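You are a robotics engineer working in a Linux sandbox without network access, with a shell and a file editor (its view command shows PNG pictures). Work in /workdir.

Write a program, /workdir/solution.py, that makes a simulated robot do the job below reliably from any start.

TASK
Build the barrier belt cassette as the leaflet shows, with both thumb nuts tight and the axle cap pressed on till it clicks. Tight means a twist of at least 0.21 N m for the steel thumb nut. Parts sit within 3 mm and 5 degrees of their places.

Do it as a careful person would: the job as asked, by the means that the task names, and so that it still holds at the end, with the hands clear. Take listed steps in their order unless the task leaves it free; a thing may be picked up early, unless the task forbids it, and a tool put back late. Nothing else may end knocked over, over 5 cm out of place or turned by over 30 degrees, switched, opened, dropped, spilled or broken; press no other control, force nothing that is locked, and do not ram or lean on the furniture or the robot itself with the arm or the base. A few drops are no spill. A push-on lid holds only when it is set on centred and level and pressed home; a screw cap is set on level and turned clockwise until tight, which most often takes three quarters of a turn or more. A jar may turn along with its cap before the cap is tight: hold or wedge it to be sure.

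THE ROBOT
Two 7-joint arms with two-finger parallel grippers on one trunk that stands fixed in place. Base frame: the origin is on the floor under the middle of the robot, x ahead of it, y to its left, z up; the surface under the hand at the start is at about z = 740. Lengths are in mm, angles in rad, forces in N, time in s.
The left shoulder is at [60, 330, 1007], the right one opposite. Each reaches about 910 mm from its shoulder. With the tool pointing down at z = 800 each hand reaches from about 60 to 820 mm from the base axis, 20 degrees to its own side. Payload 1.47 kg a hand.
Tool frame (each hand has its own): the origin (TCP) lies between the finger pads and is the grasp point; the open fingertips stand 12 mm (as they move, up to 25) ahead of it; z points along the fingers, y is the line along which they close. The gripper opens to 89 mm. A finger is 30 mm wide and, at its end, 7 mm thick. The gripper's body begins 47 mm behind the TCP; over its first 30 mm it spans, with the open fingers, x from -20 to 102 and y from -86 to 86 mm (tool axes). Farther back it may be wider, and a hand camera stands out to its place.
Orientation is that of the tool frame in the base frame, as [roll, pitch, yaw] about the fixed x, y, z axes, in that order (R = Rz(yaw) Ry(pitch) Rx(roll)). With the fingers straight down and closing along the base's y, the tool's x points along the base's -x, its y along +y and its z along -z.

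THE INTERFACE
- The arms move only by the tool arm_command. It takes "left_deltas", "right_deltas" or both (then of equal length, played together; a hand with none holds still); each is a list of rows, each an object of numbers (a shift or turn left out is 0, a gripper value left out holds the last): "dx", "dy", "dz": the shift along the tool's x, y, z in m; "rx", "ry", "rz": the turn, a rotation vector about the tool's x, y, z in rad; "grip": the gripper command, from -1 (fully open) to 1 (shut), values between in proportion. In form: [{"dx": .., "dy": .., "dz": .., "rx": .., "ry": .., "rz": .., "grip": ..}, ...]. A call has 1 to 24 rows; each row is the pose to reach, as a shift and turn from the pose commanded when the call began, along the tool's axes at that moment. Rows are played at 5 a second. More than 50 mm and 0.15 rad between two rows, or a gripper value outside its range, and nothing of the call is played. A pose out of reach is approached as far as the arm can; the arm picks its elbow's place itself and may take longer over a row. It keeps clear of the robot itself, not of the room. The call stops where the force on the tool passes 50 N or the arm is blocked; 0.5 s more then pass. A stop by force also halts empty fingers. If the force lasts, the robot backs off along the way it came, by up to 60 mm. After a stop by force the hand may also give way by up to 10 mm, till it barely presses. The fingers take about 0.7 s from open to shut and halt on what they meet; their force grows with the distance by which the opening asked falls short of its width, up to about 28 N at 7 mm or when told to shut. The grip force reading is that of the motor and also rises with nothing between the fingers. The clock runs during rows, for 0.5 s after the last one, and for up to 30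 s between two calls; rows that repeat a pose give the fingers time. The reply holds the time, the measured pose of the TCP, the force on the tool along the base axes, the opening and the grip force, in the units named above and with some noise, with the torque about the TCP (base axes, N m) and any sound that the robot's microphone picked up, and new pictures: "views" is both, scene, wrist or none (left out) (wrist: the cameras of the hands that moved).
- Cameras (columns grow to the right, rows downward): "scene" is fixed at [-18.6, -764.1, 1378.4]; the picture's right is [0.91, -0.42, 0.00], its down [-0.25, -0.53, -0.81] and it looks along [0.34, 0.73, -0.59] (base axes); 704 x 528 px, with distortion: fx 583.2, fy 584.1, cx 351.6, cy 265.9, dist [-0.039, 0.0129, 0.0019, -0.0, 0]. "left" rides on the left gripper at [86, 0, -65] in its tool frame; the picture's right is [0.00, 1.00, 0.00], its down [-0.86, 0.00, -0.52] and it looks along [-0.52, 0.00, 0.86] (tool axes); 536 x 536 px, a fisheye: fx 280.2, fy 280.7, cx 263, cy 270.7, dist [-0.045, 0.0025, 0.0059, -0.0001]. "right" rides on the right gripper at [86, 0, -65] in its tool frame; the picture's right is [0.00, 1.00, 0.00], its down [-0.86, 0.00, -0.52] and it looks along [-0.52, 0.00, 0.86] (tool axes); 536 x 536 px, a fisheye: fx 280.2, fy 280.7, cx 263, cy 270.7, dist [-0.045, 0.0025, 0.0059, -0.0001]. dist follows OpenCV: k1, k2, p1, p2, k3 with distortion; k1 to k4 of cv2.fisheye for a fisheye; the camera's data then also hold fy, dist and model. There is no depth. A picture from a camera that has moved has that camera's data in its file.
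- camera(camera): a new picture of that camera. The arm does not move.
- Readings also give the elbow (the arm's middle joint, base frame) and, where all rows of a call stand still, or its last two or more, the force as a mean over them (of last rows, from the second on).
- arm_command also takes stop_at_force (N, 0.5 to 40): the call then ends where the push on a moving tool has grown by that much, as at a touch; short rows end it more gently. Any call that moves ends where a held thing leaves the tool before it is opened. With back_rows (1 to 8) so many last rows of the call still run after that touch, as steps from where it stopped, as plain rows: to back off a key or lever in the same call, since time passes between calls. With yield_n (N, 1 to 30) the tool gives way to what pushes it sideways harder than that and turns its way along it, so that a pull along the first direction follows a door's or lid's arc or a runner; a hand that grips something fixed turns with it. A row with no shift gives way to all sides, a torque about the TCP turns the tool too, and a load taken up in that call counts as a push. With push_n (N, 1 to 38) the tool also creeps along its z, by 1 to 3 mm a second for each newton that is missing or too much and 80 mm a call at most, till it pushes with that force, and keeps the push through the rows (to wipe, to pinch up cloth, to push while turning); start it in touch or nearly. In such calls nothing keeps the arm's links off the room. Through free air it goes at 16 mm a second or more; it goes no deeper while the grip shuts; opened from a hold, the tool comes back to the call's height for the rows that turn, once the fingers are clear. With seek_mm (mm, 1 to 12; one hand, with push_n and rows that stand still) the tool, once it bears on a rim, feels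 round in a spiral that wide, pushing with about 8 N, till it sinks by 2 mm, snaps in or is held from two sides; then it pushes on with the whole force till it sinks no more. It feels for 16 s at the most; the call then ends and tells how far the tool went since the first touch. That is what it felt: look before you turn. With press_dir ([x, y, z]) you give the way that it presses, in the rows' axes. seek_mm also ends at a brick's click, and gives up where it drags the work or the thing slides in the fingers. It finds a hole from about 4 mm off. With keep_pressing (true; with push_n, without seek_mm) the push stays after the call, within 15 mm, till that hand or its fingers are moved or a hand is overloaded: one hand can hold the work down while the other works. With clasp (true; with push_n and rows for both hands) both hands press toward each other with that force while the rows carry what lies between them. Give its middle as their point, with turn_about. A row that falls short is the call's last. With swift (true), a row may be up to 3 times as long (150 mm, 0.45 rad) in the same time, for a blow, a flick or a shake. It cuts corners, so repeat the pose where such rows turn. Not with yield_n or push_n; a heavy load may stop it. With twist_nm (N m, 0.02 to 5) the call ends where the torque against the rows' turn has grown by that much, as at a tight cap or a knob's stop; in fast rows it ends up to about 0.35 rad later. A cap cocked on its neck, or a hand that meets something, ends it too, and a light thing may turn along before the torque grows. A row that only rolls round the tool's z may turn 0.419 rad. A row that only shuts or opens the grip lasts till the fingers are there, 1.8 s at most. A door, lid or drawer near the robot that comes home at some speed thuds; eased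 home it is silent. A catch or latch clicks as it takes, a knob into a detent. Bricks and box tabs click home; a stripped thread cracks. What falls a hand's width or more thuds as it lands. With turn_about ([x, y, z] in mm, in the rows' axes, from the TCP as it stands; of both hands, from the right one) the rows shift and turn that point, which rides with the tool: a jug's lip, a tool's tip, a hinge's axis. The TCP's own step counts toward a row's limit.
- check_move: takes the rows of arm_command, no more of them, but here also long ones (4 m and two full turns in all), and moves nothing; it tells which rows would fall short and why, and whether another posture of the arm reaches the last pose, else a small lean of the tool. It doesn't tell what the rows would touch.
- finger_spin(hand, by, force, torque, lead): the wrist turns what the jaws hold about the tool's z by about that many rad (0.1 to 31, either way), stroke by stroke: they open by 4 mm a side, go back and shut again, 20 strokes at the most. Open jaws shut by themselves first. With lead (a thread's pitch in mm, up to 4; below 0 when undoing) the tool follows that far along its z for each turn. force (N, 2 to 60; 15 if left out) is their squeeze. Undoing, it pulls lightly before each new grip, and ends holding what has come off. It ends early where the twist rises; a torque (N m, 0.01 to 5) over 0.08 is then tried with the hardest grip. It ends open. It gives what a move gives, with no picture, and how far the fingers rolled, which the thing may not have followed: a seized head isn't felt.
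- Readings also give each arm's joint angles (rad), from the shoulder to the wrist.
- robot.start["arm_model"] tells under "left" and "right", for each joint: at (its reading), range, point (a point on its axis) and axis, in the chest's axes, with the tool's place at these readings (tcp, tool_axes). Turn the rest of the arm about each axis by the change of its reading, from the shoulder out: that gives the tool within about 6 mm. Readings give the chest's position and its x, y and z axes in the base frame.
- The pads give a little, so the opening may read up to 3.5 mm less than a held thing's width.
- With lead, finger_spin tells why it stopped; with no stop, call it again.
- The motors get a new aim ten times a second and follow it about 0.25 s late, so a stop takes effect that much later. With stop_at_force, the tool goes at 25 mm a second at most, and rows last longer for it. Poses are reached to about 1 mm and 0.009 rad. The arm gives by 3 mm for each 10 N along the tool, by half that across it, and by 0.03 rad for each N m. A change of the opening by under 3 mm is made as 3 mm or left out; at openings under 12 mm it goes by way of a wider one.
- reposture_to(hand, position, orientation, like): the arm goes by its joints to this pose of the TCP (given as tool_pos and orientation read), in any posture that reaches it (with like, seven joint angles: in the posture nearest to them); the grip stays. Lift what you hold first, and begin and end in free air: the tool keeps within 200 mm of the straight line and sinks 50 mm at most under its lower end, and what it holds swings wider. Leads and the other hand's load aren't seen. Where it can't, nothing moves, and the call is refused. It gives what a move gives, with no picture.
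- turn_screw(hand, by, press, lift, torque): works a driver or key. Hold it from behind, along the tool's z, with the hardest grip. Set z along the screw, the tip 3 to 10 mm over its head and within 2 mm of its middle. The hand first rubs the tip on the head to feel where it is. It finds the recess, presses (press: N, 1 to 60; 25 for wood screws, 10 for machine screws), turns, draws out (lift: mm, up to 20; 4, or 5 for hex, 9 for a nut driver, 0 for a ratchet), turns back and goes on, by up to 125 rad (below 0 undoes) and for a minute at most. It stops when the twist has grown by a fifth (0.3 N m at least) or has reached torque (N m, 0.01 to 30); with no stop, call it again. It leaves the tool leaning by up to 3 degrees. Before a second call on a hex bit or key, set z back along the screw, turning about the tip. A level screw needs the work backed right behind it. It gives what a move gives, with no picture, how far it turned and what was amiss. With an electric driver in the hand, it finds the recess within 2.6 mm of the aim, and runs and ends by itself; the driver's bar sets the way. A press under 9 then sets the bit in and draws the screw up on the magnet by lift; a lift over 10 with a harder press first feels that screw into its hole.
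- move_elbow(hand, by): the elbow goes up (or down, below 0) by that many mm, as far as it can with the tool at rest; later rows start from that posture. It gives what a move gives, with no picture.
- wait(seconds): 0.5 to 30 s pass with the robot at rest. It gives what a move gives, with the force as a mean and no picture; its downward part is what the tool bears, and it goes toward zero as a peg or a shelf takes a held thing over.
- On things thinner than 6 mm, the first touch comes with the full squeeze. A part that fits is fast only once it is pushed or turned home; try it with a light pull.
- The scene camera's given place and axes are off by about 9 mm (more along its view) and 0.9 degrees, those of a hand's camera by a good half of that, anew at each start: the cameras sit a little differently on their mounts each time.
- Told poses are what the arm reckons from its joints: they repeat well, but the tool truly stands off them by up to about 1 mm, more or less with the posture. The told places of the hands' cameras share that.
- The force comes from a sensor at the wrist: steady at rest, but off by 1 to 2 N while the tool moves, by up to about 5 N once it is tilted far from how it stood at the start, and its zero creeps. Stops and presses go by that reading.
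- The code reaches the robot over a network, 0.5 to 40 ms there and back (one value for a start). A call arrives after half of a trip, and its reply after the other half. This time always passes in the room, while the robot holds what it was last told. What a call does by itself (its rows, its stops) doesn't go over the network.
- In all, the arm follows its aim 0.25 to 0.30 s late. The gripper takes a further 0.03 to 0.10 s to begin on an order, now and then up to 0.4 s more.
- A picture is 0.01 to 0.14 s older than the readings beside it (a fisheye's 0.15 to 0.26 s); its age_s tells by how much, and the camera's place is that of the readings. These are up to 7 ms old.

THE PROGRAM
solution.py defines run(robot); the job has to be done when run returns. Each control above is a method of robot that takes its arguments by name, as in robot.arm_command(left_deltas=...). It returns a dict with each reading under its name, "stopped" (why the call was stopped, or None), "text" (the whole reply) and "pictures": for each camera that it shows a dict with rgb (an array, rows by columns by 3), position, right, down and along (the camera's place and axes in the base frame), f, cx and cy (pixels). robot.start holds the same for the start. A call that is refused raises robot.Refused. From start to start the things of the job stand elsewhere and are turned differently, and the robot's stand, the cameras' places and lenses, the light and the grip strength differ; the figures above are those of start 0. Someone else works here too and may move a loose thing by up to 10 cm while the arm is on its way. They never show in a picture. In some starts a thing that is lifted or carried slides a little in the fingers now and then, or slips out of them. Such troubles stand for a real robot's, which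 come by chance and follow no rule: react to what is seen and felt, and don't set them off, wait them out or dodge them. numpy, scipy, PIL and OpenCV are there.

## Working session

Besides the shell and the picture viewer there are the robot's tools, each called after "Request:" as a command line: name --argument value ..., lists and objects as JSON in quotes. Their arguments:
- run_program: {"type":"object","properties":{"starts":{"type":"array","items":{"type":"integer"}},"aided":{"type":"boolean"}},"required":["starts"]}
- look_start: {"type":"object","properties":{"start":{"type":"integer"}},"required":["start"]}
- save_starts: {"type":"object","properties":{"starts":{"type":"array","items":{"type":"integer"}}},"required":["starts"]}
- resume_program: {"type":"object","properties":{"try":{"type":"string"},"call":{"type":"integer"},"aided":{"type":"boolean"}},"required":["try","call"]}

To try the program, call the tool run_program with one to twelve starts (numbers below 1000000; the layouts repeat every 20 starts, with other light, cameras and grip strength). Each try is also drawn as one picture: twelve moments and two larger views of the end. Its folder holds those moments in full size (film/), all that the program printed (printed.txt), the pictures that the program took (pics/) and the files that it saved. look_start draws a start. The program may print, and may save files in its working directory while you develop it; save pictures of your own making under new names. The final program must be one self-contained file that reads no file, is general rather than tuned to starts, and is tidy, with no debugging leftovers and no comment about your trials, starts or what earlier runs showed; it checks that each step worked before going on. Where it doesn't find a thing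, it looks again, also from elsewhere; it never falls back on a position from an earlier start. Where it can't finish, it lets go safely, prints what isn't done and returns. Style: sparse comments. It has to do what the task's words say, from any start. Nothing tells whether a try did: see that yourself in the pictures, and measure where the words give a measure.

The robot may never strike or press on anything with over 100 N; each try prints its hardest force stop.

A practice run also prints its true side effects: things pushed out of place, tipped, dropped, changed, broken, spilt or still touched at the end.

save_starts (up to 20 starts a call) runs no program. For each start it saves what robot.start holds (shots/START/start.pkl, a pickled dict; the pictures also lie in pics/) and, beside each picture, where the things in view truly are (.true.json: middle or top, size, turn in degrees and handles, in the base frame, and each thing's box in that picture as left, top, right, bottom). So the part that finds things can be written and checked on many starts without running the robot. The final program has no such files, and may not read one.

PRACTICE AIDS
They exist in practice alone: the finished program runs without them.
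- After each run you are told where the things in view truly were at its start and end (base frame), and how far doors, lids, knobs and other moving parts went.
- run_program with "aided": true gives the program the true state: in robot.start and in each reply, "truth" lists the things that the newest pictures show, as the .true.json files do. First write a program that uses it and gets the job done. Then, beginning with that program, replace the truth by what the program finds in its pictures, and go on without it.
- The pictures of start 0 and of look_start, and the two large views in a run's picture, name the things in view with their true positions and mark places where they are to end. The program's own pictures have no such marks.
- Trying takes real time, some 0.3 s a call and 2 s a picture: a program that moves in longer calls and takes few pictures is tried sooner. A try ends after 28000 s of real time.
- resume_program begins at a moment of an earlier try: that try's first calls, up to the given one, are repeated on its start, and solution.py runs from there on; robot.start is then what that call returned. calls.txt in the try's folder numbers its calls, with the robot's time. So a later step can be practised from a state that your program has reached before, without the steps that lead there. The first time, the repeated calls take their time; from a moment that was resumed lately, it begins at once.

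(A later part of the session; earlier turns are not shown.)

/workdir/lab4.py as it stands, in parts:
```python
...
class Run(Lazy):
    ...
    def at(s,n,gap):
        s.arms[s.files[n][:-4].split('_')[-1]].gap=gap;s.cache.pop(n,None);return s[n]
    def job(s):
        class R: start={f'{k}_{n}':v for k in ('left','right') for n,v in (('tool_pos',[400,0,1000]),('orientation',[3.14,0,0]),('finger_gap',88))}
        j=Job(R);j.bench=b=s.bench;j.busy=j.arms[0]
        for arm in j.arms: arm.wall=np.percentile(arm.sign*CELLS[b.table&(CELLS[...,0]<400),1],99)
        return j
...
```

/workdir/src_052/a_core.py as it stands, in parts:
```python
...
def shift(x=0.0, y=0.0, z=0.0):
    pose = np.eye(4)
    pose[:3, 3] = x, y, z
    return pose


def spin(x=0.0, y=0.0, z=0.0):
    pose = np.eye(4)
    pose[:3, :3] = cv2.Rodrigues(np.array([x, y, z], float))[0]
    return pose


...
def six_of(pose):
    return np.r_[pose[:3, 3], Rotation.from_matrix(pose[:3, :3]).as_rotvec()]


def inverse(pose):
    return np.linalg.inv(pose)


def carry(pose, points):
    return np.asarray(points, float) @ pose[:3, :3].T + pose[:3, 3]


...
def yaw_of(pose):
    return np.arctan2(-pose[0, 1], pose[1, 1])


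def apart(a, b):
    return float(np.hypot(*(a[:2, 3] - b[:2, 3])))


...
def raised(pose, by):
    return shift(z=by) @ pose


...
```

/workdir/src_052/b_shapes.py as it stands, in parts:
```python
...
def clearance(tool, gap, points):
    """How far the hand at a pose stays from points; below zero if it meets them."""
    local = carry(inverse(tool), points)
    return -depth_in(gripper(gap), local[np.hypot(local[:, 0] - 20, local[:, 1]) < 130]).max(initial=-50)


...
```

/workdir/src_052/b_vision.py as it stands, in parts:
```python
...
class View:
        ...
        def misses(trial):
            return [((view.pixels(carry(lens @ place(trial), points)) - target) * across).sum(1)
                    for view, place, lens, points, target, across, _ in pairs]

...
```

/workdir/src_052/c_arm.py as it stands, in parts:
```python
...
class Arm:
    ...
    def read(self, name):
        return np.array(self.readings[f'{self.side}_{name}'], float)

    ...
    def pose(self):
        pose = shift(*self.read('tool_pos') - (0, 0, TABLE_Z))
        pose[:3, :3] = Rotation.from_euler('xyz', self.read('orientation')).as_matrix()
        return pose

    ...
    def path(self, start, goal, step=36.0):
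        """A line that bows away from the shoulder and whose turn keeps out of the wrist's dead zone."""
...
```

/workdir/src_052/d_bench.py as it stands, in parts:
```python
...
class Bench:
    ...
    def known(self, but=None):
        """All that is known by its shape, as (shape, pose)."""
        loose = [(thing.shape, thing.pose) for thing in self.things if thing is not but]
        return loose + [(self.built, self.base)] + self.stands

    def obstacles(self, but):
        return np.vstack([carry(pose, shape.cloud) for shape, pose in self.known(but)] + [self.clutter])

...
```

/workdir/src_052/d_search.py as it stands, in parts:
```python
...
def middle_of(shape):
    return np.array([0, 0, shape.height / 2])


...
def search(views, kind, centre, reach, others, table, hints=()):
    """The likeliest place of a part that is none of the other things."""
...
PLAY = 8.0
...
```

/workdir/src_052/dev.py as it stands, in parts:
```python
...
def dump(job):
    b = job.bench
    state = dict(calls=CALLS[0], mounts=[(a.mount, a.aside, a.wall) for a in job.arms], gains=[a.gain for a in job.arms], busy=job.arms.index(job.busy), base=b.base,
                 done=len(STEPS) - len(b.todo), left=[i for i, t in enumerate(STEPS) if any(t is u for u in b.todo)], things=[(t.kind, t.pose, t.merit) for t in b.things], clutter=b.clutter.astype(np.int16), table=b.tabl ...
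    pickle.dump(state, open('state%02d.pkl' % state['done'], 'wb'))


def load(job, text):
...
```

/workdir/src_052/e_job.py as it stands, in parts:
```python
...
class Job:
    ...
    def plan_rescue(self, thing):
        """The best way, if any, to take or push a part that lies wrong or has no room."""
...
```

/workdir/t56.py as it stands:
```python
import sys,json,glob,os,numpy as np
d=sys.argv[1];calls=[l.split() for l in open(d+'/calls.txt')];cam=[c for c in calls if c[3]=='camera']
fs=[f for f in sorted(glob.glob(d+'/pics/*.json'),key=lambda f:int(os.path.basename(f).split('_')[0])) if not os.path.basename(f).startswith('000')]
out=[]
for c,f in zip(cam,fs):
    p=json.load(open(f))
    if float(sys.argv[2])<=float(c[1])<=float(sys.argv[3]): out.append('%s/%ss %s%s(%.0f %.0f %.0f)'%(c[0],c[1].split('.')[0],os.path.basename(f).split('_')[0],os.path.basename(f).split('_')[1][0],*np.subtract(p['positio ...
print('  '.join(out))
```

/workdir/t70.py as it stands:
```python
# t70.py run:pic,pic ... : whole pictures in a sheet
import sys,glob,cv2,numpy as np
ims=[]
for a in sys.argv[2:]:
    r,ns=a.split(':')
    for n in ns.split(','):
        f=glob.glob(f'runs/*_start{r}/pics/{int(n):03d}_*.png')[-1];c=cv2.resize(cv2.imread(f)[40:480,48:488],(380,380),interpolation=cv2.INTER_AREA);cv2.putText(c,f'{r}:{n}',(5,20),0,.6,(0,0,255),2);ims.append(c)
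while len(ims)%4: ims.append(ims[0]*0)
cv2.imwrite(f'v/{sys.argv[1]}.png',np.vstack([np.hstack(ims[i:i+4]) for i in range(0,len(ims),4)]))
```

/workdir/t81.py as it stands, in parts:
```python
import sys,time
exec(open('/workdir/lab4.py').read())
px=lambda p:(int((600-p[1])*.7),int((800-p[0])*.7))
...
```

```bash
cd /workdir && python3 t69.py '052*' '{"324":[356,41],"325":[363,-212],"326":[302,-49],"328":[498,49],"329":[523,-112],"330":[389,-1],"331":[469,-107],"332":[448,-19],"333":[413,-92],"334":[323,-75],"335":[483,-117]}'; python3 t56.py runs/052_start327 60 1400
```

```text
45/62s 055l(407 88 263)  48/66s 058l(421 110 299)  51/70s 062l(402 128 265)  57/84s 070r(589 -124 290)  60/92s 074r(590 -122 132)  66/102s 082r(400 116 279)  75/116s 093r(282 150 290)  78/120s 096r(388 254 324)  81/124s 100r(509 167 289)  84/128s 103r(444 34 324)  97/173s 119l(325 72 324)  100/177s 122l(465 25 288)  103/180s 126l(537 156 324)  106/184s 129l(421 248 289)  119/233s 144l(326 73 324)  122/237s 148l(467 26 289)  125/240s 151l(537 156 325)  128/244s 154l(421 249 289)  141/293s 169l(326 74 324)  144/297s 172l(467 26 288)  147/301s 176l(537 156 324)  150/304s 179l(421 249 289)  164/355s 195r(309 150 290)  167/359s 198r(420 249 324)  170/362s 202r(537 157 290)  173/366s 205r(466 26 325)  186/415s 220l(326 71 324)  189/419s 223l(466 24 290)  192/423s 226l(537 154 325)  195/427s 229l(421 246 289)  208/473s 244l(326 72 324)  211/477s 247l(466 25 289)  214/481s 250l(537 155 324)  217/485s 253l(421 247 289)  230/532s 267l(325 72 323)  233/536s 271l(466 24 289)  236/540s 274l(537 154 324)  239/543s 277l(421 247 290)  253/592s 292r(309 149 290)  256/596s 296r(420 247 325)  259/600s 299r(536 156 290)  262/604s 302r(466 25 324)  275/649s 316l(325 71 324)  278/653s 319l(466 23 289)  281/657s 322l(537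 153 324)  284/661s 325l(422 246 289)  297/708s 339l(326 71 324)  300/712s 342l(466 24 288)  303/716s 345l(537 155 324)  306/720s 349l(421 246 289)  312/749s 355r(604 -1 288)  315/757s 359r(604 0 131)  321/767s 365r(394 106 278)  329/780s 373r(437 144 132)  337/792s 381r(436 144 260)  343/799s 388r(309 148 290)  346/803s 391r(421 247 324)  349/807s 394r(536 156 290)  352/810s 397r(466 25 326)  365/859s 411l(325 70 324)  368/862s 414l(466 23 288)  371/866s 417l(537 153 324)  374/870s 420l(421 246 289)  387/917s 434l(326 71 324)  390/920s 437l(466 24 289)  393/924s 440l(537 154 325)  396/928s 443l(422 246 289)  410/977s 458r(309 148 290)  413/981s 461r(420 247 326)  416/985s 464r(536 154 290)  419/988s 467r(466 24 325)  432/1036s 481l(326 70 324)  435/1040s 484l(466 23 289)  438/1044s 487l(537 153 324)  441/1048s 490l(421 245 289)  454/1095s 504l(326 71 324)  457/1098s 507l(465 24 289)  460/1102s 510l(537 154 324)  463/1106s 513l(421 246 289)  476/1153s 527l(326 71 324)  479/1157s 530l(466 24 289)  482/1161s 533l(537 154 324)  485/1165s 536l(421 246 289)  498/1215s 550l(326 71 324)  501/1219s 553l(466 23 289)  504/1223s 556l(537 154 324)  507/1227s 559l(421 246 289)  520/1275s 573l(325 72 324)  523/1279s 576l(466 23 288)  526/1283s 579l(538 153 324)  529/1286s 582l(422 246 289)  542/1334s 596l(326 72 324)  545/1337s 599l(466 24 289)  548/1341s 602l(537 153 324)  551/1345s 605l(422 246 289)
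```

View /workdir/v/inner.png

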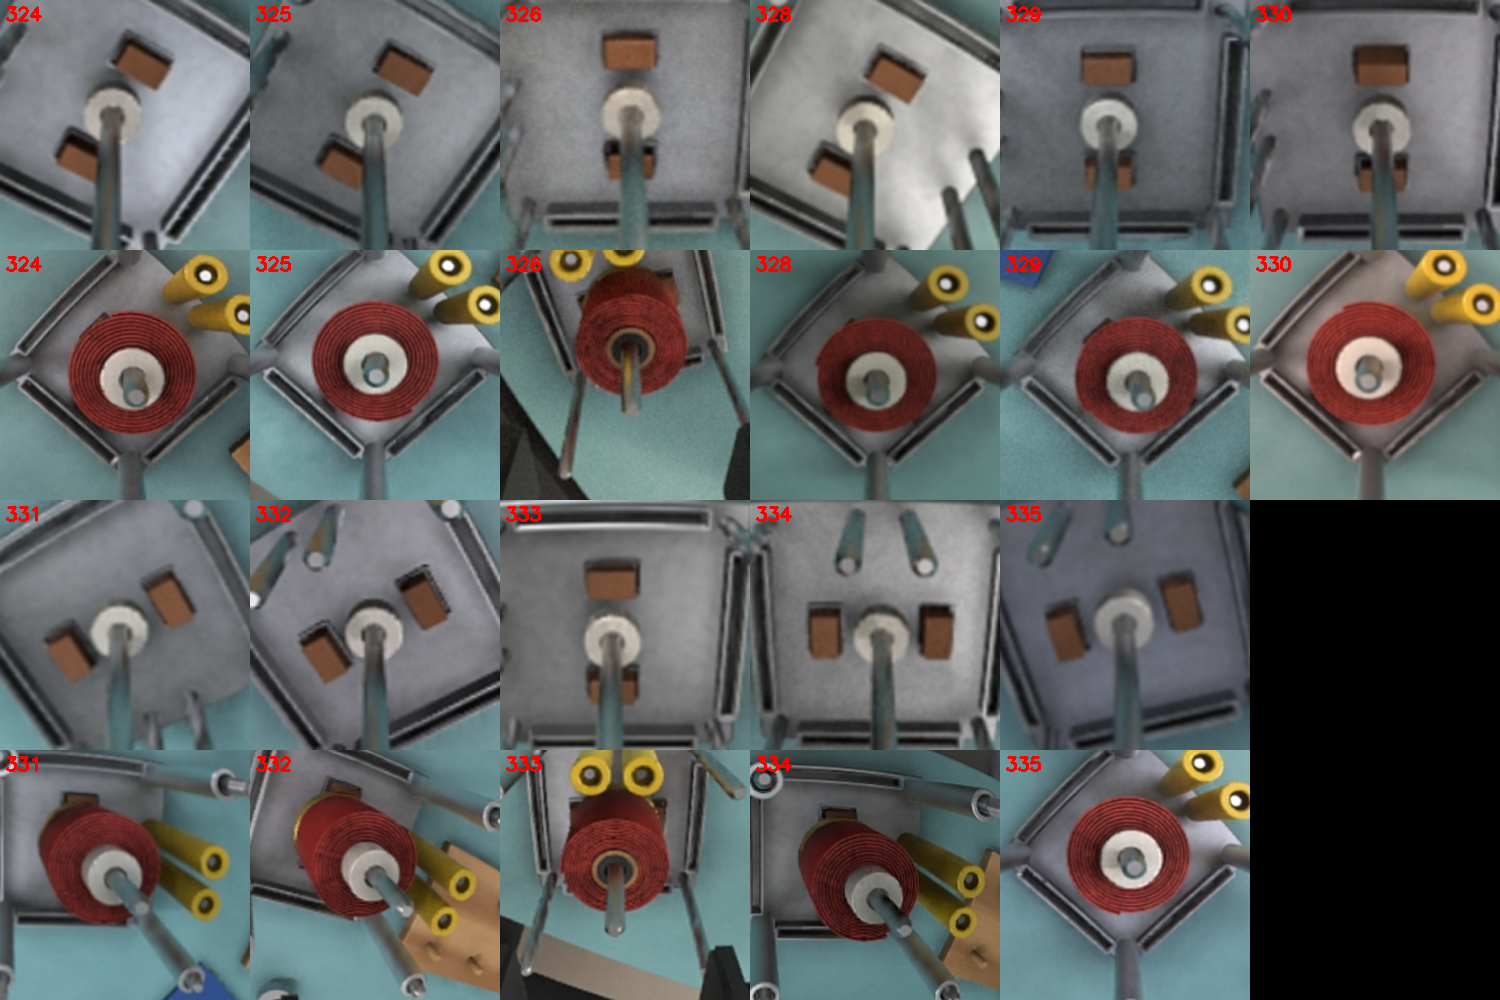

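```bash
cd /workdir && cat > t82.py <<'EOF'
# last picture before the lid is fetched, and the last picture of all
import sys,json,glob,os,cv2,numpy as np
B=json.loads(sys.argv[2]);rows=[[],[]]
def crop(f,p,at,z,h,s):
    im=cv2.imread(f[:-4]+'png');v=np.array([p['right'],p['down'],p['along']])@(np.r_[at,740+z]-p['position']);o=np.hypot(*v[:2]);a=np.arctan2(o,v[2])
    u=v[:2]*a*np.polyval(np.r_[p['dist'][::-1],1],a*a)/o*(p['f'],p['fy'])+(p['cx'],p['cy'])
    c=cv2.resize(cv2.getRectSubPix(im,(2*h,2*h),tuple(map(float,u))),(250,250),interpolation=cv2.INTER_CUBIC);cv2.putText(c,s,(5,20),0,.6,(0,0,255),2);return c
for d in sorted(glob.glob('runs/'+sys.argv[1])):
    s=d.split('start')[1]
    if s not in B: continue
    fs=[f for f in sorted(glob.glob(d+'/pics/*.json'),key=lambda f:int(os.path.basename(f).split('_')[0])) if not os.path.basename(f).startswith('000')]
    J=[json.load(open(f)) for f in fs];P=np.array([np.subtract(j['position'],(0,0,740)) for j in J])
    near=[i for i in range(15,len(P)) if P[i,2]>305 and np.hypot(*(P[i,:2]-B[s]))<15]
    last=None
    for i in near:
        c=crop(fs[i],J[i],B[s],105,90,s).astype(int)
        if ((c[...,2]>c[...,1]+40)&(c[...,2]>c[...,0]+40)).mean()>0.04: last=i
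    rows[0].append(crop(fs[last],J[last],B[s],105,90,s));rows[1].append(crop(fs[-1],J[-1],B[s],115,130,s))
out=[]
for k in range(0,len(rows[0]),6):
    for row in rows:
        r=row[k:k+6];r+=[r[0]*0]*(6-len(r));out.append(np.hstack(r))
cv2.imwrite('v/inner2.png',np.vstack(out))
EOF
python3 t82.py '052*' '{"324":[356,41],"325":[363,-212],"326":[302,-49],"328":[498,49],"329":[523,-112],"330":[389,-1],"331":[469,-107],"332":[448,-19],"333":[413,-92],"334":[323,-75],"335":[483,-117]}'; python3 t70.py sheet 327:74,82,93,96,100,103,119,126,349,365,373,381,388,391,599,605; sed -n '56,80p' runs/052_start327/calls.txt | cut -c1-220
```

```text
56 84.2 s arm_command
57 84.3 s camera
58 91.4 s arm_command
59 92.2 s arm_command
60 92.2 s camera
61 94.2 s arm_command
62 95.4 s arm_command
63 96.8 s arm_command
64 101.6 s arm_command
65 102.3 s arm_command
66 102.4 s camera
67 103.8 s arm_command
68 105.0 s arm_command
69 107.4 s arm_command
70 108.3 s arm_command
71 109.7 s arm_command
72 115.1 s reposture_to
73 116.1 s arm_command
74 116.8 s arm_command
75 116.9 s camera
76 119.9 s arm_command
77 120.6 s arm_command
78 120.7 s camera
79 123.6 s arm_command
80 124.4 s arm_command
```

View /workdir/v/inner2.png

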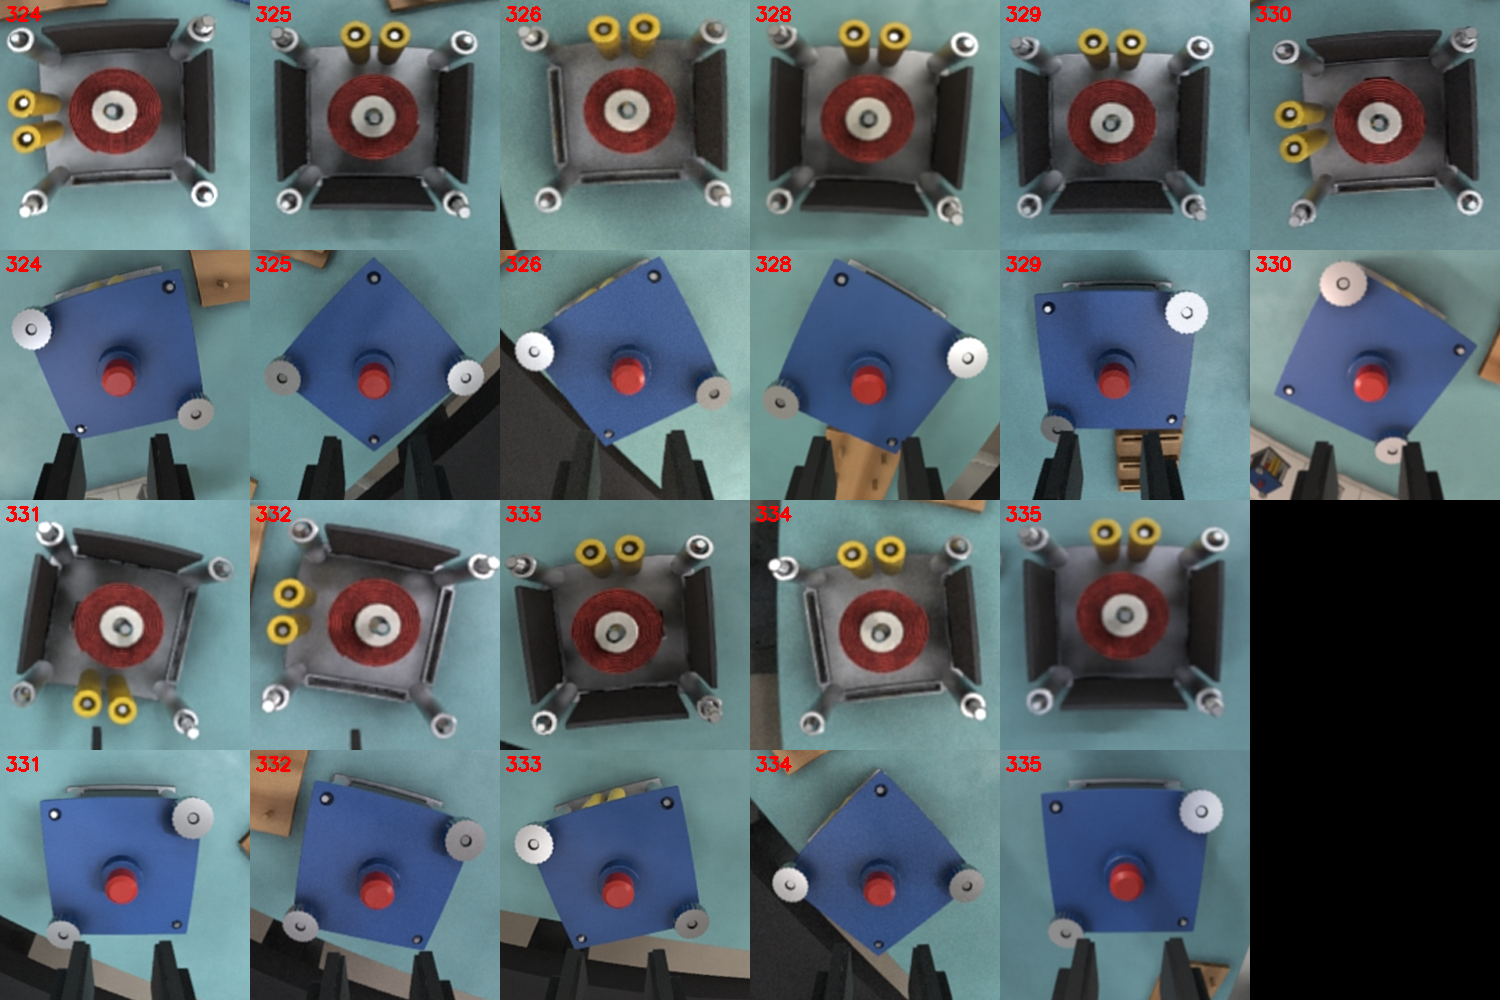

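View /workdir/v/sheet.png

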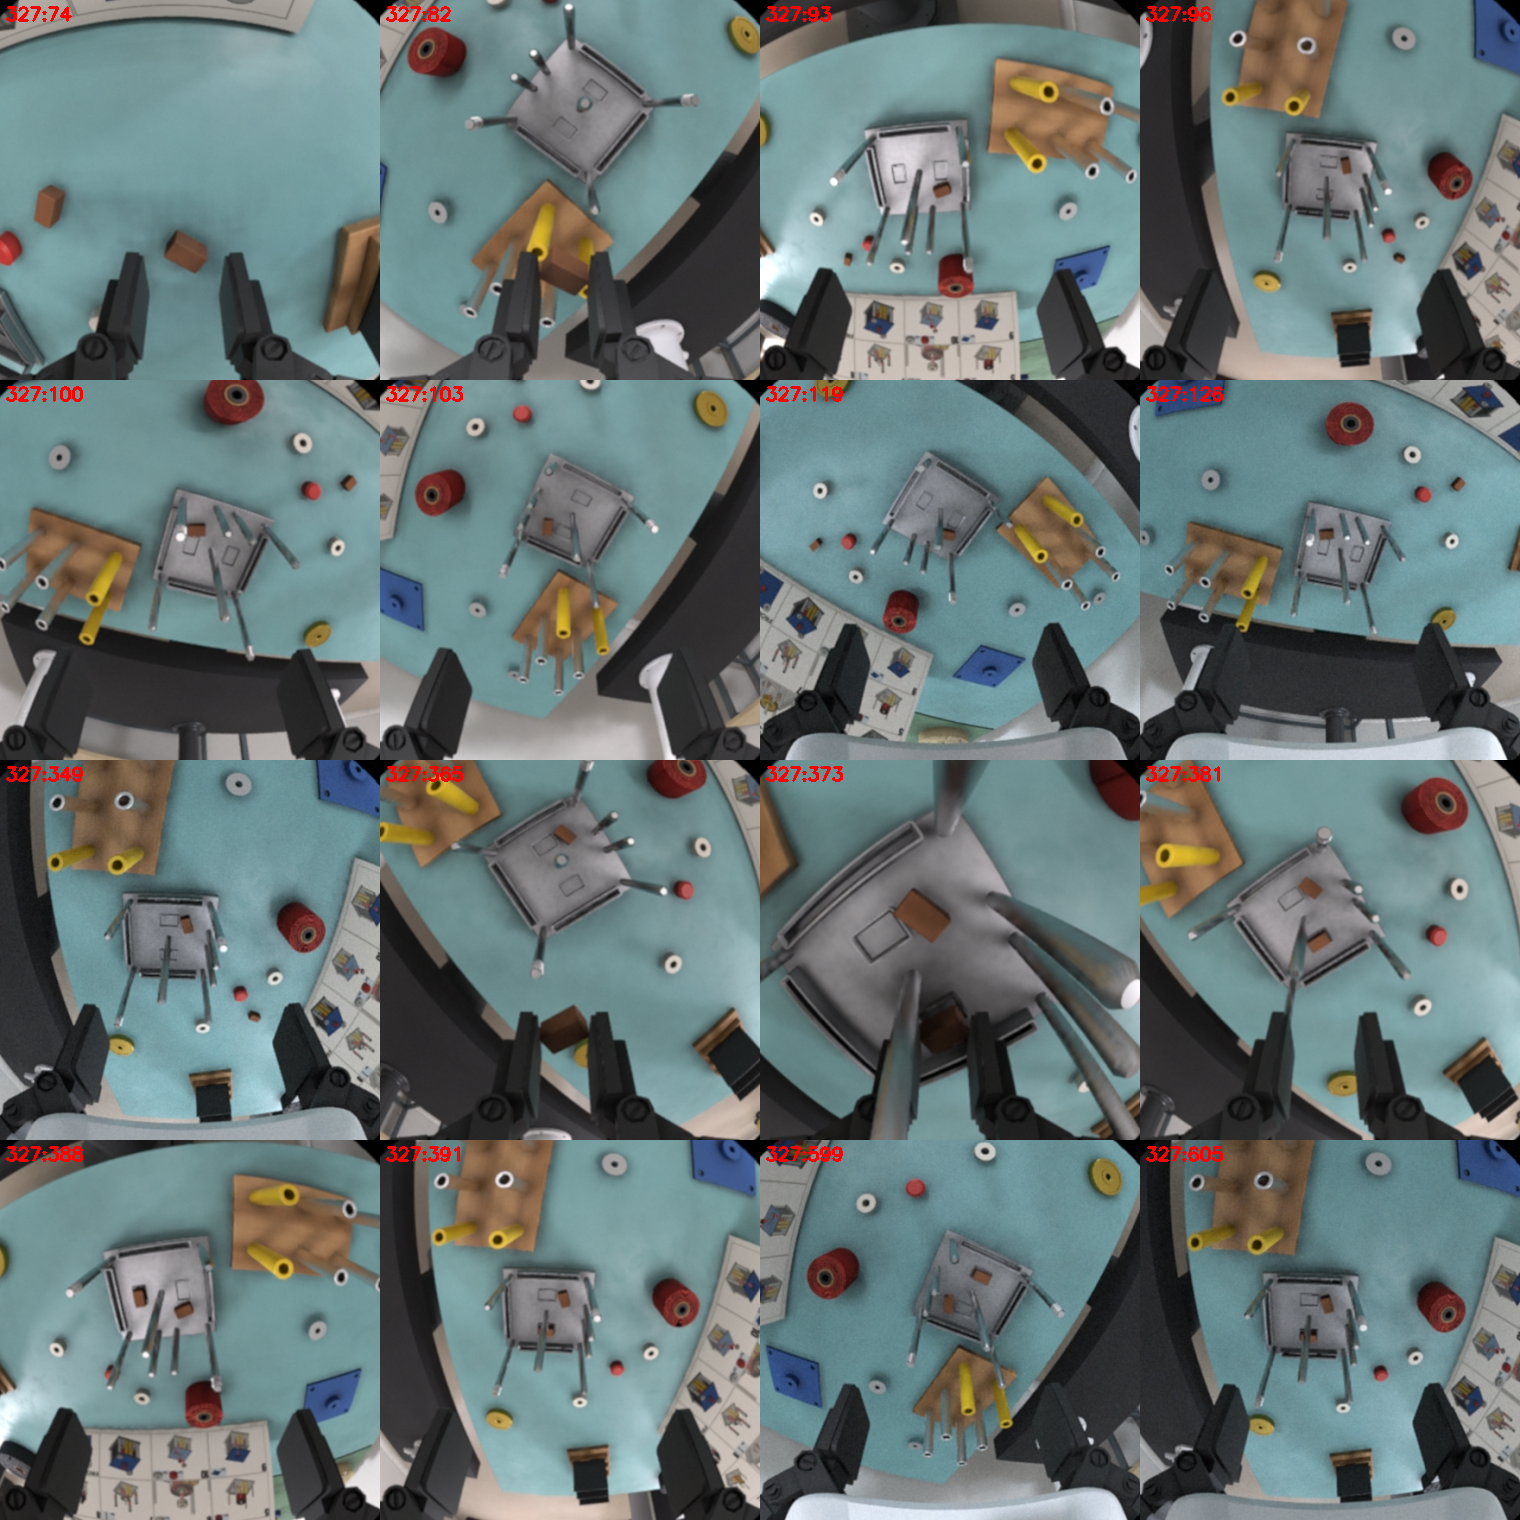

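```bash
cd /workdir && sed -n 1,119p src/b_shapes.py; sed -n 149,175p src/b_shapes.py; grep -ln "cal.pkl" t*.py; sed -n '80,112p' runs/052_start327/calls.txt | awk '{printf "%s:%s %s  ", $1,$2,substr($4,1,3)}'
```

```text
# Shapes

Solid = namedtuple('Solid', 'x y low high half_x half_y round')


def post(radius, high, low=0.0, x=0.0, y=0.0):
    return Solid(x, y, low, high, radius, radius, True)


def block(half_x, half_y, high, low=0.0, x=0.0, y=0.0):
    return Solid(x, y, low, high, half_x, half_y, False)


def ring(radius, z, count=16, x=0.0, y=0.0):
    """Edge points round a level circle, as rows of place and direction."""
    angle = (np.arange(count) + 0.5) * TURN / count
    cos, sin = np.cos(angle), np.sin(angle)
    return np.c_[x + radius * cos, y + radius * sin, np.full(count, z), -sin, cos, np.zeros(count)]


def line(start, end, count):
    start, way = np.array(start, float), np.subtract(end, start)
    share = (np.arange(count)[:, None] + 1) / (count + 1)
    return np.c_[start + share * way, np.tile(way / np.linalg.norm(way), (count, 1))]


def frame(half_x, half_y, z, count_x, count_y, x=0.0, y=0.0):
    corners = [(x + a * half_x, y + b * half_y, z) for a, b in ((-1, -1), (1, -1), (1, 1), (-1, 1), (-1, -1))]
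    return np.vstack([line(corners[i], corners[i + 1], (count_x, count_y)[i % 2]) for i in range(4)])


def move_edges(pose, edges):
    return np.c_[carry(pose, edges[:, :3]), edges[:, 3:] @ pose[:3, :3].T]


@dataclass
class Shape:
    """A thing in its own frame: its bulk, its edges, its round flanks, and the colours on and around it."""
    solids: list
    rims: list
    flanks: list = field(default_factory=list)
    spots: list = field(default_factory=list)
    ground: list = field(default_factory=list)

    def __add__(self, other):
        return Shape(self.solids + other.solids, self.rims + other.rims, self.flanks + other.flanks,
                     self.spots + other.spots, self.ground + other.ground)

    def moved(self, pose):
        """Its bulk and edges after a shift and quarter turns about z."""
        def move(solid):
            x, y, low = carry(pose, (solid.x, solid.y, solid.low))
            halves = np.abs(pose[:2, :2]) @ (solid.half_x, solid.half_y)
            return Solid(x, y, low, solid.high + pose[2, 3], *halves, solid.round)
        return Shape([move(solid) for solid in self.solids], [move_edges(pose, rim) for rim in self.rims],
                     [move(solid) for solid in self.flanks])

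    @property
    def height(self):
        return max(solid.high for solid in self.solids)

    def skin(self, pitch):
        """Points on its sides and tops."""
        points = []
        for x, y, low, high, half_x, half_y, is_round in self.solids:
            for scale, bottom in ((1, low), (0.5, high), (0, high)):
                a, b = scale * half_x + 0.01, scale * half_y + 0.01
                for z in np.linspace(high, bottom, int(np.ceil((high - bottom) / pitch)) + 1):
                    points.append(ring(a, z, 4 * int(2 * a / pitch) + 4, x, y) if is_round else
                                  frame(a, b, z, int(2.5 * a / pitch) + 1, int(2.5 * b / pitch) + 1, x, y))
        return np.vstack(points)[:, :3]

    @cached_property
    def cloud(self):
        return self.skin(8)

    def edges(self, eye):
        edges = list(self.rims)
        for solid in self.flanks:
            x, y = eye[0] - solid.x, eye[1] - solid.y
            spread = np.arccos(min(1, solid.half_x / np.hypot(x, y)))
            for angle in np.arctan2(y, x) + np.array([-spread, spread]):
                at = solid.x + solid.half_x * np.cos(angle), solid.y + solid.half_x * np.sin(angle)
                edges.append(line((*at, solid.low), (*at, solid.high), int((solid.high - solid.low) / 11) + 2))
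        return np.vstack(edges)


class Outlined(Shape):
    """A shape whose faces look too much alike to show the edges between them."""

    def edges(self, eye):
        edges = super().edges(eye)
        rays = edges[:, :3] - eye
        aside = np.cross(edges[:, 3:], rays)
        aside *= 0.6 / np.linalg.norm(aside, axis=1, keepdims=True)
        inner = np.all([blocked(edges[:, :3] + rays + side * aside, eye, self.solids, 0) for side in (-1, 1)], 0)
        return edges[~inner]


def blocked(points, eye, solids, margin=-0.15):
    """Which points the solids hide from the eye."""
    rays = eye - points
    rays = np.where(np.abs(rays) < 1e-6, 1e-6, rays)
    hidden = np.zeros(len(points), bool)
    for solid in solids:
        low = np.array([solid.x - solid.half_x, solid.y - solid.half_y, solid.low]) - margin
        high = np.array([solid.x + solid.half_x, solid.y + solid.half_y, solid.high]) + margin
        a, b = (low - points) / rays, (high - points) / rays
        enter, leave = np.minimum(a, b).max(1).clip(0), np.maximum(a, b).min(1).clip(None, 1)
        if solid.round:
            offset, level = points[:, :2] - (solid.x, solid.y), rays[:, :2]
            nearest = np.clip(-(offset * level).sum(1) / (level ** 2).sum(1), enter, np.maximum(enter, leave))
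            leave[np.linalg.norm(offset + nearest[:, None] * level, axis=1) > solid.half_x + margin] = -1
        hidden |= leave > enter
    return hidden




def clearance(tool, gap, points):
    """How far the hand at a pose stays from points; below zero if it meets them."""
    local = carry(inverse(tool), points)
    return -depth_in(gripper(gap), local[np.hypot(local[:, 0] - 20, local[:, 1]) < 130]).max(initial=-50)


def disc(radius, bore, height, colour):
    shape = Shape([post(radius, height)], [ring(radius, height, 12 + 4 * int(radius / 4))],
                  spots=[(colour, ring(0.6 * radius + 0.3 * bore, height, 8))],
                  ground=[('table', ring(radius + 9, height, 12))])
    return shape + Shape([], [ring(bore, height, 12)], spots=[('dark', ring(1, height, 3))]) if bore else shape


def tube(radius, height, colour):
    return Shape([post(radius, height)], [ring(radius, height), ring(4.45, height, 12)], [post(radius, height)],
                 [(colour, ring(0.5 * radius + 2.3, height, 8)), ('dark', ring(2, height, 4))])


def slab(half_x, half_y, height, counts, foot, spots, ground, style=Shape):
    """A box that stands sunk up to the height of its foot."""
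    corners = [(a * half_x, b * half_y) for a in (-1, 1) for b in (-1, 1)]
    rims = [frame(half_x, half_y, height, *counts), frame(half_x, half_y, foot, counts[0], 0 if foot else counts[1])]
    rims += [line((*at, foot), (*at, height), int(height / 15) + 2) for at in corners]
    return style([block(half_x, half_y, height)], rims, spots=spots, ground=ground)

t77.py
80:124.4 arm  81:124.4 cam  82:127.4 arm  83:128.2 arm  84:128.2 cam  85:148.6 rep  86:150.8 rep  87:152.2 arm  88:155.2 arm  89:162.3 arm  90:163.2 arm  91:167.2 arm  92:168.5 arm  93:169.9 arm  94:171.5 rep  95:172.5 arm  96:173.2 arm  97:173.3 cam  98:176.3 arm  99:177.0 arm  100:177.1 cam  101:180.0 arm  102:180.8 arm  103:180.8 cam  104:183.8 arm  105:184.6 arm  106:184.6 cam  107:205.7 arm  108:210.8 rep  109:212.1 arm  110:215.1 arm  111:222.2 arm  112:223.2 arm  
```

```bash
cd /workdir && cat t77.py; sed -n 175,245p src/b_shapes.py
```

```text
# cache calibrated benches of final-build runs
import sys,pickle
exec(open('/workdir/lab3.py').read())
for d in sys.argv[1:]:
    run=d.split('/')[-1]
    if os.path.exists(f'{d}/cal.pkl'): continue
    V=Lazy(run);b=V.bench
    pickle.dump(dict(mounts={k:(a.mount,a.gain) for k,a in V.arms.items()},base=b.base,things=[(t.kind,t.pose,t.merit) for t in b.things],clutter=b.clutter,table=b.table),open(f'{d}/cal.pkl','wb'))


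def barrel(radius, high, low=0.0, bore=0.0, ends=None):
    rims = [ring(radius, z, 12 + 4 * int(radius / 4)) for z in (low, high)]
    rims += [ring(bore, z, 10) for z in (ends or (low, high)) if bore]
    return Shape([post(radius, high, low)], rims, [post(radius, high, low)])


def brick(half_x, half_y, height, counts):
    shape = slab(half_x, half_y, height, counts, 0, [], [], Outlined)
    shape.rims += [line((x, y, 0), (x, y, height), 3) for x in (-half_x, half_x) for y in (-half_y, half_y)]
    return shape


PLATE = 12.0
CORNERS = [(49, 49), (-49, -49), (49, -49), (-49, 49)]
STUDS = CORNERS[2:]
PINS = [(11, -51), (-11, -51)]
SLOTS = [flat(-52.3, 0, np.pi / 2), flat(0, 52.3), flat(52.3, 0, np.pi / 2)]
AXLE_TOP, ROD_TOP, STUD_TOP, PIN_TOP, SLOT_TOP, POCKET_TOP = 138.0, 114.0, 126.0, 96.0, 24.0, 15.0
STAND_TOP = 26.0


def base_shape():
    rods = [(0, 0, AXLE_TOP)] + [(x, y, STUD_TOP if (x, y) in STUDS else ROD_TOP) for x, y in CORNERS]
    shape = Shape([block(59, 59, PLATE - 1)], [frame(59, 59, PLATE - 1, 16, 16)],
                  spots=[('grey', frame(38, 38, PLATE, 3, 3))], ground=[('table', frame(70, 70, 0, 3, 3))])
    for x, y, top in rods + [(x, y, PIN_TOP) for x, y in PINS]:
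        shape += Shape([post(4, top - 2, PLATE, x, y)], [ring(2.9 if top == STUD_TOP else 2.2, top, 8, x, y)],
                       [post(3.9, top - 14, PLATE, x, y)])
    for slot in SLOTS:
        shape += Shape([block(40, 4.2, SLOT_TOP)], [frame(37.3, 2.45, SLOT_TOP, 8, 1)]).moved(slot)
        shape.spots.append(('dark', move_edges(slot, line((-37, 0, SLOT_TOP), (37, 0, SLOT_TOP), 6))))
    return shape + Shape([], [frame(7.6, 11.6, POCKET_TOP - 0.5, 2, 4, x) for x in (-25, 25)])


SHAPES = {
    'base': base_shape(),
    'pad': slab(5.7, 9.8, 13.5, (5, 9), 0, [('brown', frame(4, 8, 13, 1, 3)), ('brown', frame(3, 7, 4, 1, 3))],
                [('table', ring(22, 7, 12))], Outlined),
    'bush': disc(11.9, 4.4, 14, 'grey'),
    'drum': disc(26.7, 4.7, 13.5, 'yellow'),
    'spool': disc(26.9, 4.3, 50.3, 'red') + Shape([], [ring(11.4, 50.3), ring(9, 50.3)],
                                                  spots=[('red', ring(22, 2, 8))]),
    'nut': disc(14.5, 4.1, 16.6, 'grey'),
    'cap': disc(10.8, 0, 15, 'red') + Shape([post(8.3, 17)], [ring(10.8, 0, 20)], spots=[('red', ring(7, 2, 8))]),
    'roller': tube(8.3, 88, 'yellow'),
    'pillar': tube(7.7, 93.5, 'grey'),
    'panel': slab(36.7, 1.9, 92, (12, 5), 12, [('dark', line((-41, 0, z), (41, 0, z), 9)) for z in (91, 55, 20)],
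                  [('brown', frame(30, 14, 0, 4, 0))]),
    'lid': Shape([block(60, 60, 6), post(15.7, 20)],
                 [frame(60, 60, 6, 12, 12), ring(15.7, 20), ring(4.85, 20, 12)]
                 + [ring(4.9, 6, 8, x, y) for x, y in CORNERS],
                 spots=[('blue', frame(45, 45, 6, 3, 3))], ground=[('table', frame(70, 70, 0, 3, 3))]),
}
FEET = {'panel': frame(36.7, 1.9, 0, 0, 7), 'roller': ring(8.3, 0, 24), 'pillar': ring(7.7, 0, 24)}
HELD_SHAPES = {**SHAPES, **{kind: SHAPES[kind] + Shape([], [foot]) for kind, foot in FEET.items()}}

# The parts as they look from any side; the first solid is the one to grip.
WHOLE_SHAPES = {
    'pad': brick(5.7, 9.8, 13.5, (4, 6)),
    'bush': barrel(11.9, 14, bore=4.4),
    'drum': barrel(26.8, 13.5, bore=4.7),
    'spool': barrel(27.3, 50.3, bore=11.4),
    'nut': barrel(14.5, 16.6, 6, 4.1, (0, 16.6)) + Shape([post(8, 6)], [ring(8, 0, 10)], [post(8, 6)]),
    'cap': barrel(10.6, 14.5, bore=4.2, ends=(0,)) + Shape([post(8.3, 17, 14.5)], [ring(8.3, 17, 12)]),
    'roller': barrel(8.3, 88, bore=4.45),
    'pillar': barrel(7.7, 93.5, bore=4.45),
    'panel': brick(36.7, 1.9, 92, (9, 0)),
    'lid': Shape(SHAPES['lid'].solids[::-1], SHAPES['lid'].rims),
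}
```

```bash
cd /workdir && (python3 t77.py runs/052_start327 runs/052_start332 & python3 t77.py runs/052_start329 runs/052_start335; wait) && cat > t83.py <<'EOF'
exec(open('/workdir/lab4.py').read())
np.set_printoptions(precision=1,suppress=True,linewidth=200)
R=Run('052_start327');j=R.job();b=j.bench
b.things=[t for t in b.things if not(t.kind=='pad' and apart(t.pose,shift(521,-118))<10)]
for n in (93,119,388):
    views=[R.at(m,88.8) for m in R.nums[R.nums.index(n):][:4]]
    t=search(views,'pad',b.base,230,b.known(),b.table,[b.base]);print(n,t.merit,carry(t.pose,middle_of(t.shape)),t.pose[:3,2],np.degrees(yaw_of(t.pose)),t.ready,six_of(inverse(b.base)@t.pose))
    if n==93: T=t
t=T;b.things.append(t);others=b.obstacles(t)
for k in range(10):
    m=j.plan_rescue(t)
    if not m: break
    L=inverse(b.base)@m.tool
    print(m.arm.side,'tool',L[:3,3],'yaw %.0f tilt %.0f'%(np.degrees(yaw_of(L)),np.degrees(np.arctan2((spin(z=-yaw_of(L))@L)[0,2],-L[2,2]))),'w %.1f'%m.hold.width,m.push,'room',[round(clearance(raised(m.tool,h),m.hold.width+PLAY*(m.push is None),others),1) for h in (0,10,20,30,40,50,60,80)])
    j.misses.append((m.arm,m.tool))
pickle.dump((inverse(b.base)@t.pose),open('t83.pkl','wb'))
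EOF
python3 t83.py
```

```text
93 0.9774705378507506 [423.3 132.6  19.7] [-0.   0.1  1. ] 17.247136469486104 False [ 24.1 -22.3  12.9  -0.1   0.1  -1.2]
119 1.0722222010294595 [423.5 133.6  18.8] [-0. -0.  1.] -163.45471670597473 False [ 25.7 -22.2  12.   -0.    0.    1.9]
388 1.0656694946126042 [423.2 130.6  18.8] [-0.  0.  1.] -163.6052227499246 False [ 22.7 -22.   12.   -0.    0.    1.9]
left tool [ 36.1 -32.   39. ] yaw -41 tilt -60 w 22.7 None room [np.float64(-2.4), np.float64(-1.4), np.float64(-1.4), np.float64(-1.4), np.float64(-1.4), np.float64(-1.4), np.float64(-1.4), np.float64(5.5)]
left tool [ 36.1 -32.   39. ] yaw -41 tilt -60 w 22.7 None room [np.float64(-2.4), np.float64(-1.4), np.float64(-1.4), np.float64(-1.4), np.float64(-1.4), np.float64(-1.4), np.float64(-1.4), np.float64(5.5)]
left tool [ 36.1 -32.   39. ] yaw -41 tilt -60 w 22.7 None room [np.float64(-2.4), np.float64(-1.4), np.float64(-1.4), np.float64(-1.4), np.float64(-1.4), np.float64(-1.4), np.float64(-1.4), np.float64(5.5)]
left tool [ 34.4 -36.6  37.1] yaw 124 tilt 45 w 22.5 None room [np.float64(-3.3), np.float64(-3.0), np.float64(-3.0), np.float64(-3.0), np.float64(-3.0), np.float64(-3.0), np.float64(-3.0), np.float64(1.8)]
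```

```bash
cd /workdir && python3 t56.py runs/052_start332 90 620; echo; python3 t56.py runs/052_start332 620 1250; echo;  python3 t56.py runs/052_start332 1500 2300
```

```text
60/95s 074r(429 -442 132)  66/105s 081r(448 -29 278)  75/117s 092r(311 10 290)  78/121s 096r(439 83 326)  81/124s 099r(535 -30 289)  84/128s 103r(439 -143 324)  106/209s 131l(501 111 324)  109/212s 134l(647 99 288)  112/216s 138l(685 243 323)  115/220s 141l(551 304 288)  136/284s 166l(502 133 324)  139/288s 170l(651 129 289)  142/292s 173l(681 273 324)  145/296s 176l(545 329 289)  149/304s 181l(623 165 289)  152/312s 184l(623 166 132)  164/328s 197l(428 101 325)  167/332s 200l(575 79 289)  170/336s 204l(621 220 324)  173/340s 207l(490 290 288)  179/356s 214l(306 32 324)  182/359s 217l(438 -32 288)  185/363s 220l(525 89 324)  188/367s 223l(421 195 289)  204/420s 241l(276 33 324)  207/424s 245l(407 -38 289)  210/428s 248l(498 79 324)  213/432s 251l(400 189 289)  219/447s 258l(403 74 324)  222/451s 261l(548 40 289)  225/455s 264l(606 177 325)  228/459s 267l(482 258 288)  234/474s 274r(542 -94 290)  237/482s 277r(543 -95 133)  243/490s 283r(447 -30 279)  251/503s 292r(475 21 134)  259/515s 300r(476 21 262)  272/554s 314r(301 98 289)  275/558s 317r(416 192 325)  278/561s 321r(528 94 290)  281/565s 324r(452 -33 324)  287/581s 330l(404 73 325)  290/584s 333l(547 39 289)  293/588s 336l(605 175 325)  296/592s 340l(481 257 289)

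311/641s 356l(309 25 324)  314/644s 359l(443 -41 289)  317/648s 362l(530 80 324)  320/652s 365l(427 186 289)  326/667s 372l(396 69 324)  329/671s 375l(540 33 289)  332/675s 378l(600 168 325)  335/679s 381l(478 252 289)  356/749s 404l(503 134 324)  359/753s 407l(650 129 289)  362/757s 410l(681 273 323)  365/761s 413l(544 329 289)  369/767s 417l(631 268 288)  372/774s 421l(631 268 130)  380/792s 429l(452 -27 277)  388/805s 437l(405 6 131)  392/808s 441l(404 5 132)  396/811s 445l(405 6 132)  400/814s 449l(405 5 131)  407/826s 457l(452 -25 278)  415/839s 465l(404 5 132)  420/843s 470l(404 6 132)  424/846s 474l(404 6 131)  428/849s 478l(404 6 132)  432/852s 482l(406 6 132)  438/863s 489l(451 -26 278)  446/876s 497l(404 6 131)  450/879s 501l(403 6 131)  455/883s 506l(406 6 132)  459/887s 510l(406 5 131)  463/890s 514l(403 7 131)  475/913s 527l(497 120 325)  478/917s 530l(645 109 290)  481/921s 533l(680 254 324)  484/925s 536l(545 312 290)  490/940s 542l(364 -19 323)  493/944s 545l(497 -84 290)  496/947s 548l(585 36 324)  499/951s 551l(482 143 289)  521/1031s 575l(509 168 324)  524/1035s 578l(657 175 289)  527/1039s 581l(676 321 325)  530/1043s 584l(536 366 290)  534/1049s 588l(629 310 288)  537/1056s 591l(628 310 130)  545/1074s 599l(451 -26 277)  553/1086s 608l(404 5 131)  561/1099s 616l(405 5 260)  566/1105s 621l(252 49 274)  569/1113s 624l(252 49 118)  576/1129s 631l(460 -17 256)  587/1149s 643l(472 63 248)  593/1159s 649r(546 -283 274)  596/1168s 652r(547 -284 114)  608/1190s 664r(427 -108 289)  611/1194s 668r(574 -88 325)  614/1197s 671r(619 -229 289)  617/1201s 674r(488 -298 325)  621/1206s 678r(503 -280 275)  624/1214s 681r(503 -279 114)  631/1228s 688r(452 -12 254)  642/1247s 699r(532 2 248)

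780/1507s 841l(348 90 274)  783/1512s 844l(352 90 208)  789/1521s 850l(446 -26 318)  800/1543s 861l(439 -35 246)  805/1549s 867l(339 143 274)  808/1554s 870l(339 144 210)  815/1567s 877l(452 -25 317)  826/1589s 888l(462 -29 247)  831/1595s 893l(407 100 274)  834/1600s 896l(410 103 208)  840/1610s 902l(448 -32 317)  851/1632s 914l(430 -98 247)  857/1640s 920r(576 -314 274)  860/1645s 923r(576 -315 208)  866/1656s 929r(456 -12 326)  879/1683s 942r(456 -11 324)  883/1688s 946r(577 -415 275)  886/1692s 949r(577 -414 207)  893/1706s 956r(449 -4 325)  920/1752s 984r(450 -4 321)  947/1798s 1011r(450 -4 323)  974/1841s 1039r(574 -314 324)  989/1869s 1054r(430 -218 290)  992/1873s 1057r(576 -238 325)  995/1877s 1060r(582 -386 290)  998/1881s 1063r(435 -417 325)  1002/1888s 1067r(577 -363 274)  1005/1892s 1070r(576 -365 208)  1011/1904s 1076r(450 -4 325)  1024/1929s 1090r(449 -4 325)  1028/1932s 1094r(577 -316 275)  1031/1937s 1097r(577 -308 208)  1037/1948s 1103r(464 -10 323)  1050/1972s 1116r(464 -12 325)  1055/1979s 1121l(454 281 274)  1058/1987s 1124l(453 281 122)  1064/1997s 1130l(466 -24 262)  1075/2014s 1142l(385 -80 248)  1080/2019s 1147l(627 325 274)  1083/2027s 1150l(628 324 119)  1090/2040s 1157l(452 -24 256)  1108/2231s 1176l(462 -28 248)  1113/2237s 1182l(566 -62 274)  1116/2245s 1185l(567 -61 120)  1122/2254s 1191l(454 -31 257)
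```

```bash
cd /workdir && python3 t70.py sheet 332:92,99,131,184,330,421,437,465,527,588,664,668,942,949,956,984,1011,1039,1067,1076; sed -n '889,975p' runs/052_start332/calls.txt | awk '{printf "%s:%s %s  ", $1,$2,substr($4,1,3)}'
```

```text
889:1699.0 arm  890:1704.4 arm  891:1706.0 arm  892:1706.8 arm  893:1706.8 cam  894:1709.1 arm  895:1710.1 arm  896:1715.5 arm  897:1716.3 arm  898:1717.3 arm  899:1718.8 arm  900:1719.7 arm  901:1721.2 arm  902:1722.2 arm  903:1723.6 arm  904:1724.6 arm  905:1726.1 arm  906:1727.1 arm  907:1728.6 arm  908:1729.6 arm  909:1732.6 arm  910:1733.6 arm  911:1735.7 arm  912:1736.7 arm  913:1738.8 arm  914:1739.9 arm  915:1742.0 arm  916:1747.4 arm  917:1749.2 arm  918:1751.4 arm  919:1752.2 arm  920:1752.2 cam  921:1754.5 arm  922:1755.5 arm  923:1760.9 arm  924:1761.7 arm  925:1762.7 arm  926:1764.3 arm  927:1765.3 arm  928:1766.9 arm  929:1767.8 arm  930:1769.5 arm  931:1770.5 arm  932:1772.1 arm  933:1773.1 arm  934:1774.7 arm  935:1775.7 arm  936:1778.9 arm  937:1779.9 arm  938:1782.1 arm  939:1783.0 arm  940:1785.3 arm  941:1786.3 arm  942:1788.7 arm  943:1794.1 arm  944:1795.8 arm  945:1798.1 arm  946:1798.9 arm  947:1798.9 cam  948:1801.2 arm  949:1802.2 arm  950:1807.6 arm  951:1808.3 arm  952:1809.3 arm  953:1810.9 arm  954:1811.9 arm  955:1813.4 arm  956:1814.4 arm  957:1815.9 arm  958:1816.9 arm  959:1818.4 arm  960:1819.4 arm  961:1821.0 arm  962:1822.0 arm  963:1823.5 arm  964:1824.5 arm  965:1826.1 arm  966:1827.1 arm  967:1828.6 arm  968:1829.6 arm  969:1831.2 arm  970:1836.6 arm  971:1838.0 arm  972:1840.8 arm  973:1841.5 arm  974:1841.6 cam  975:1843.0 arm  
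```

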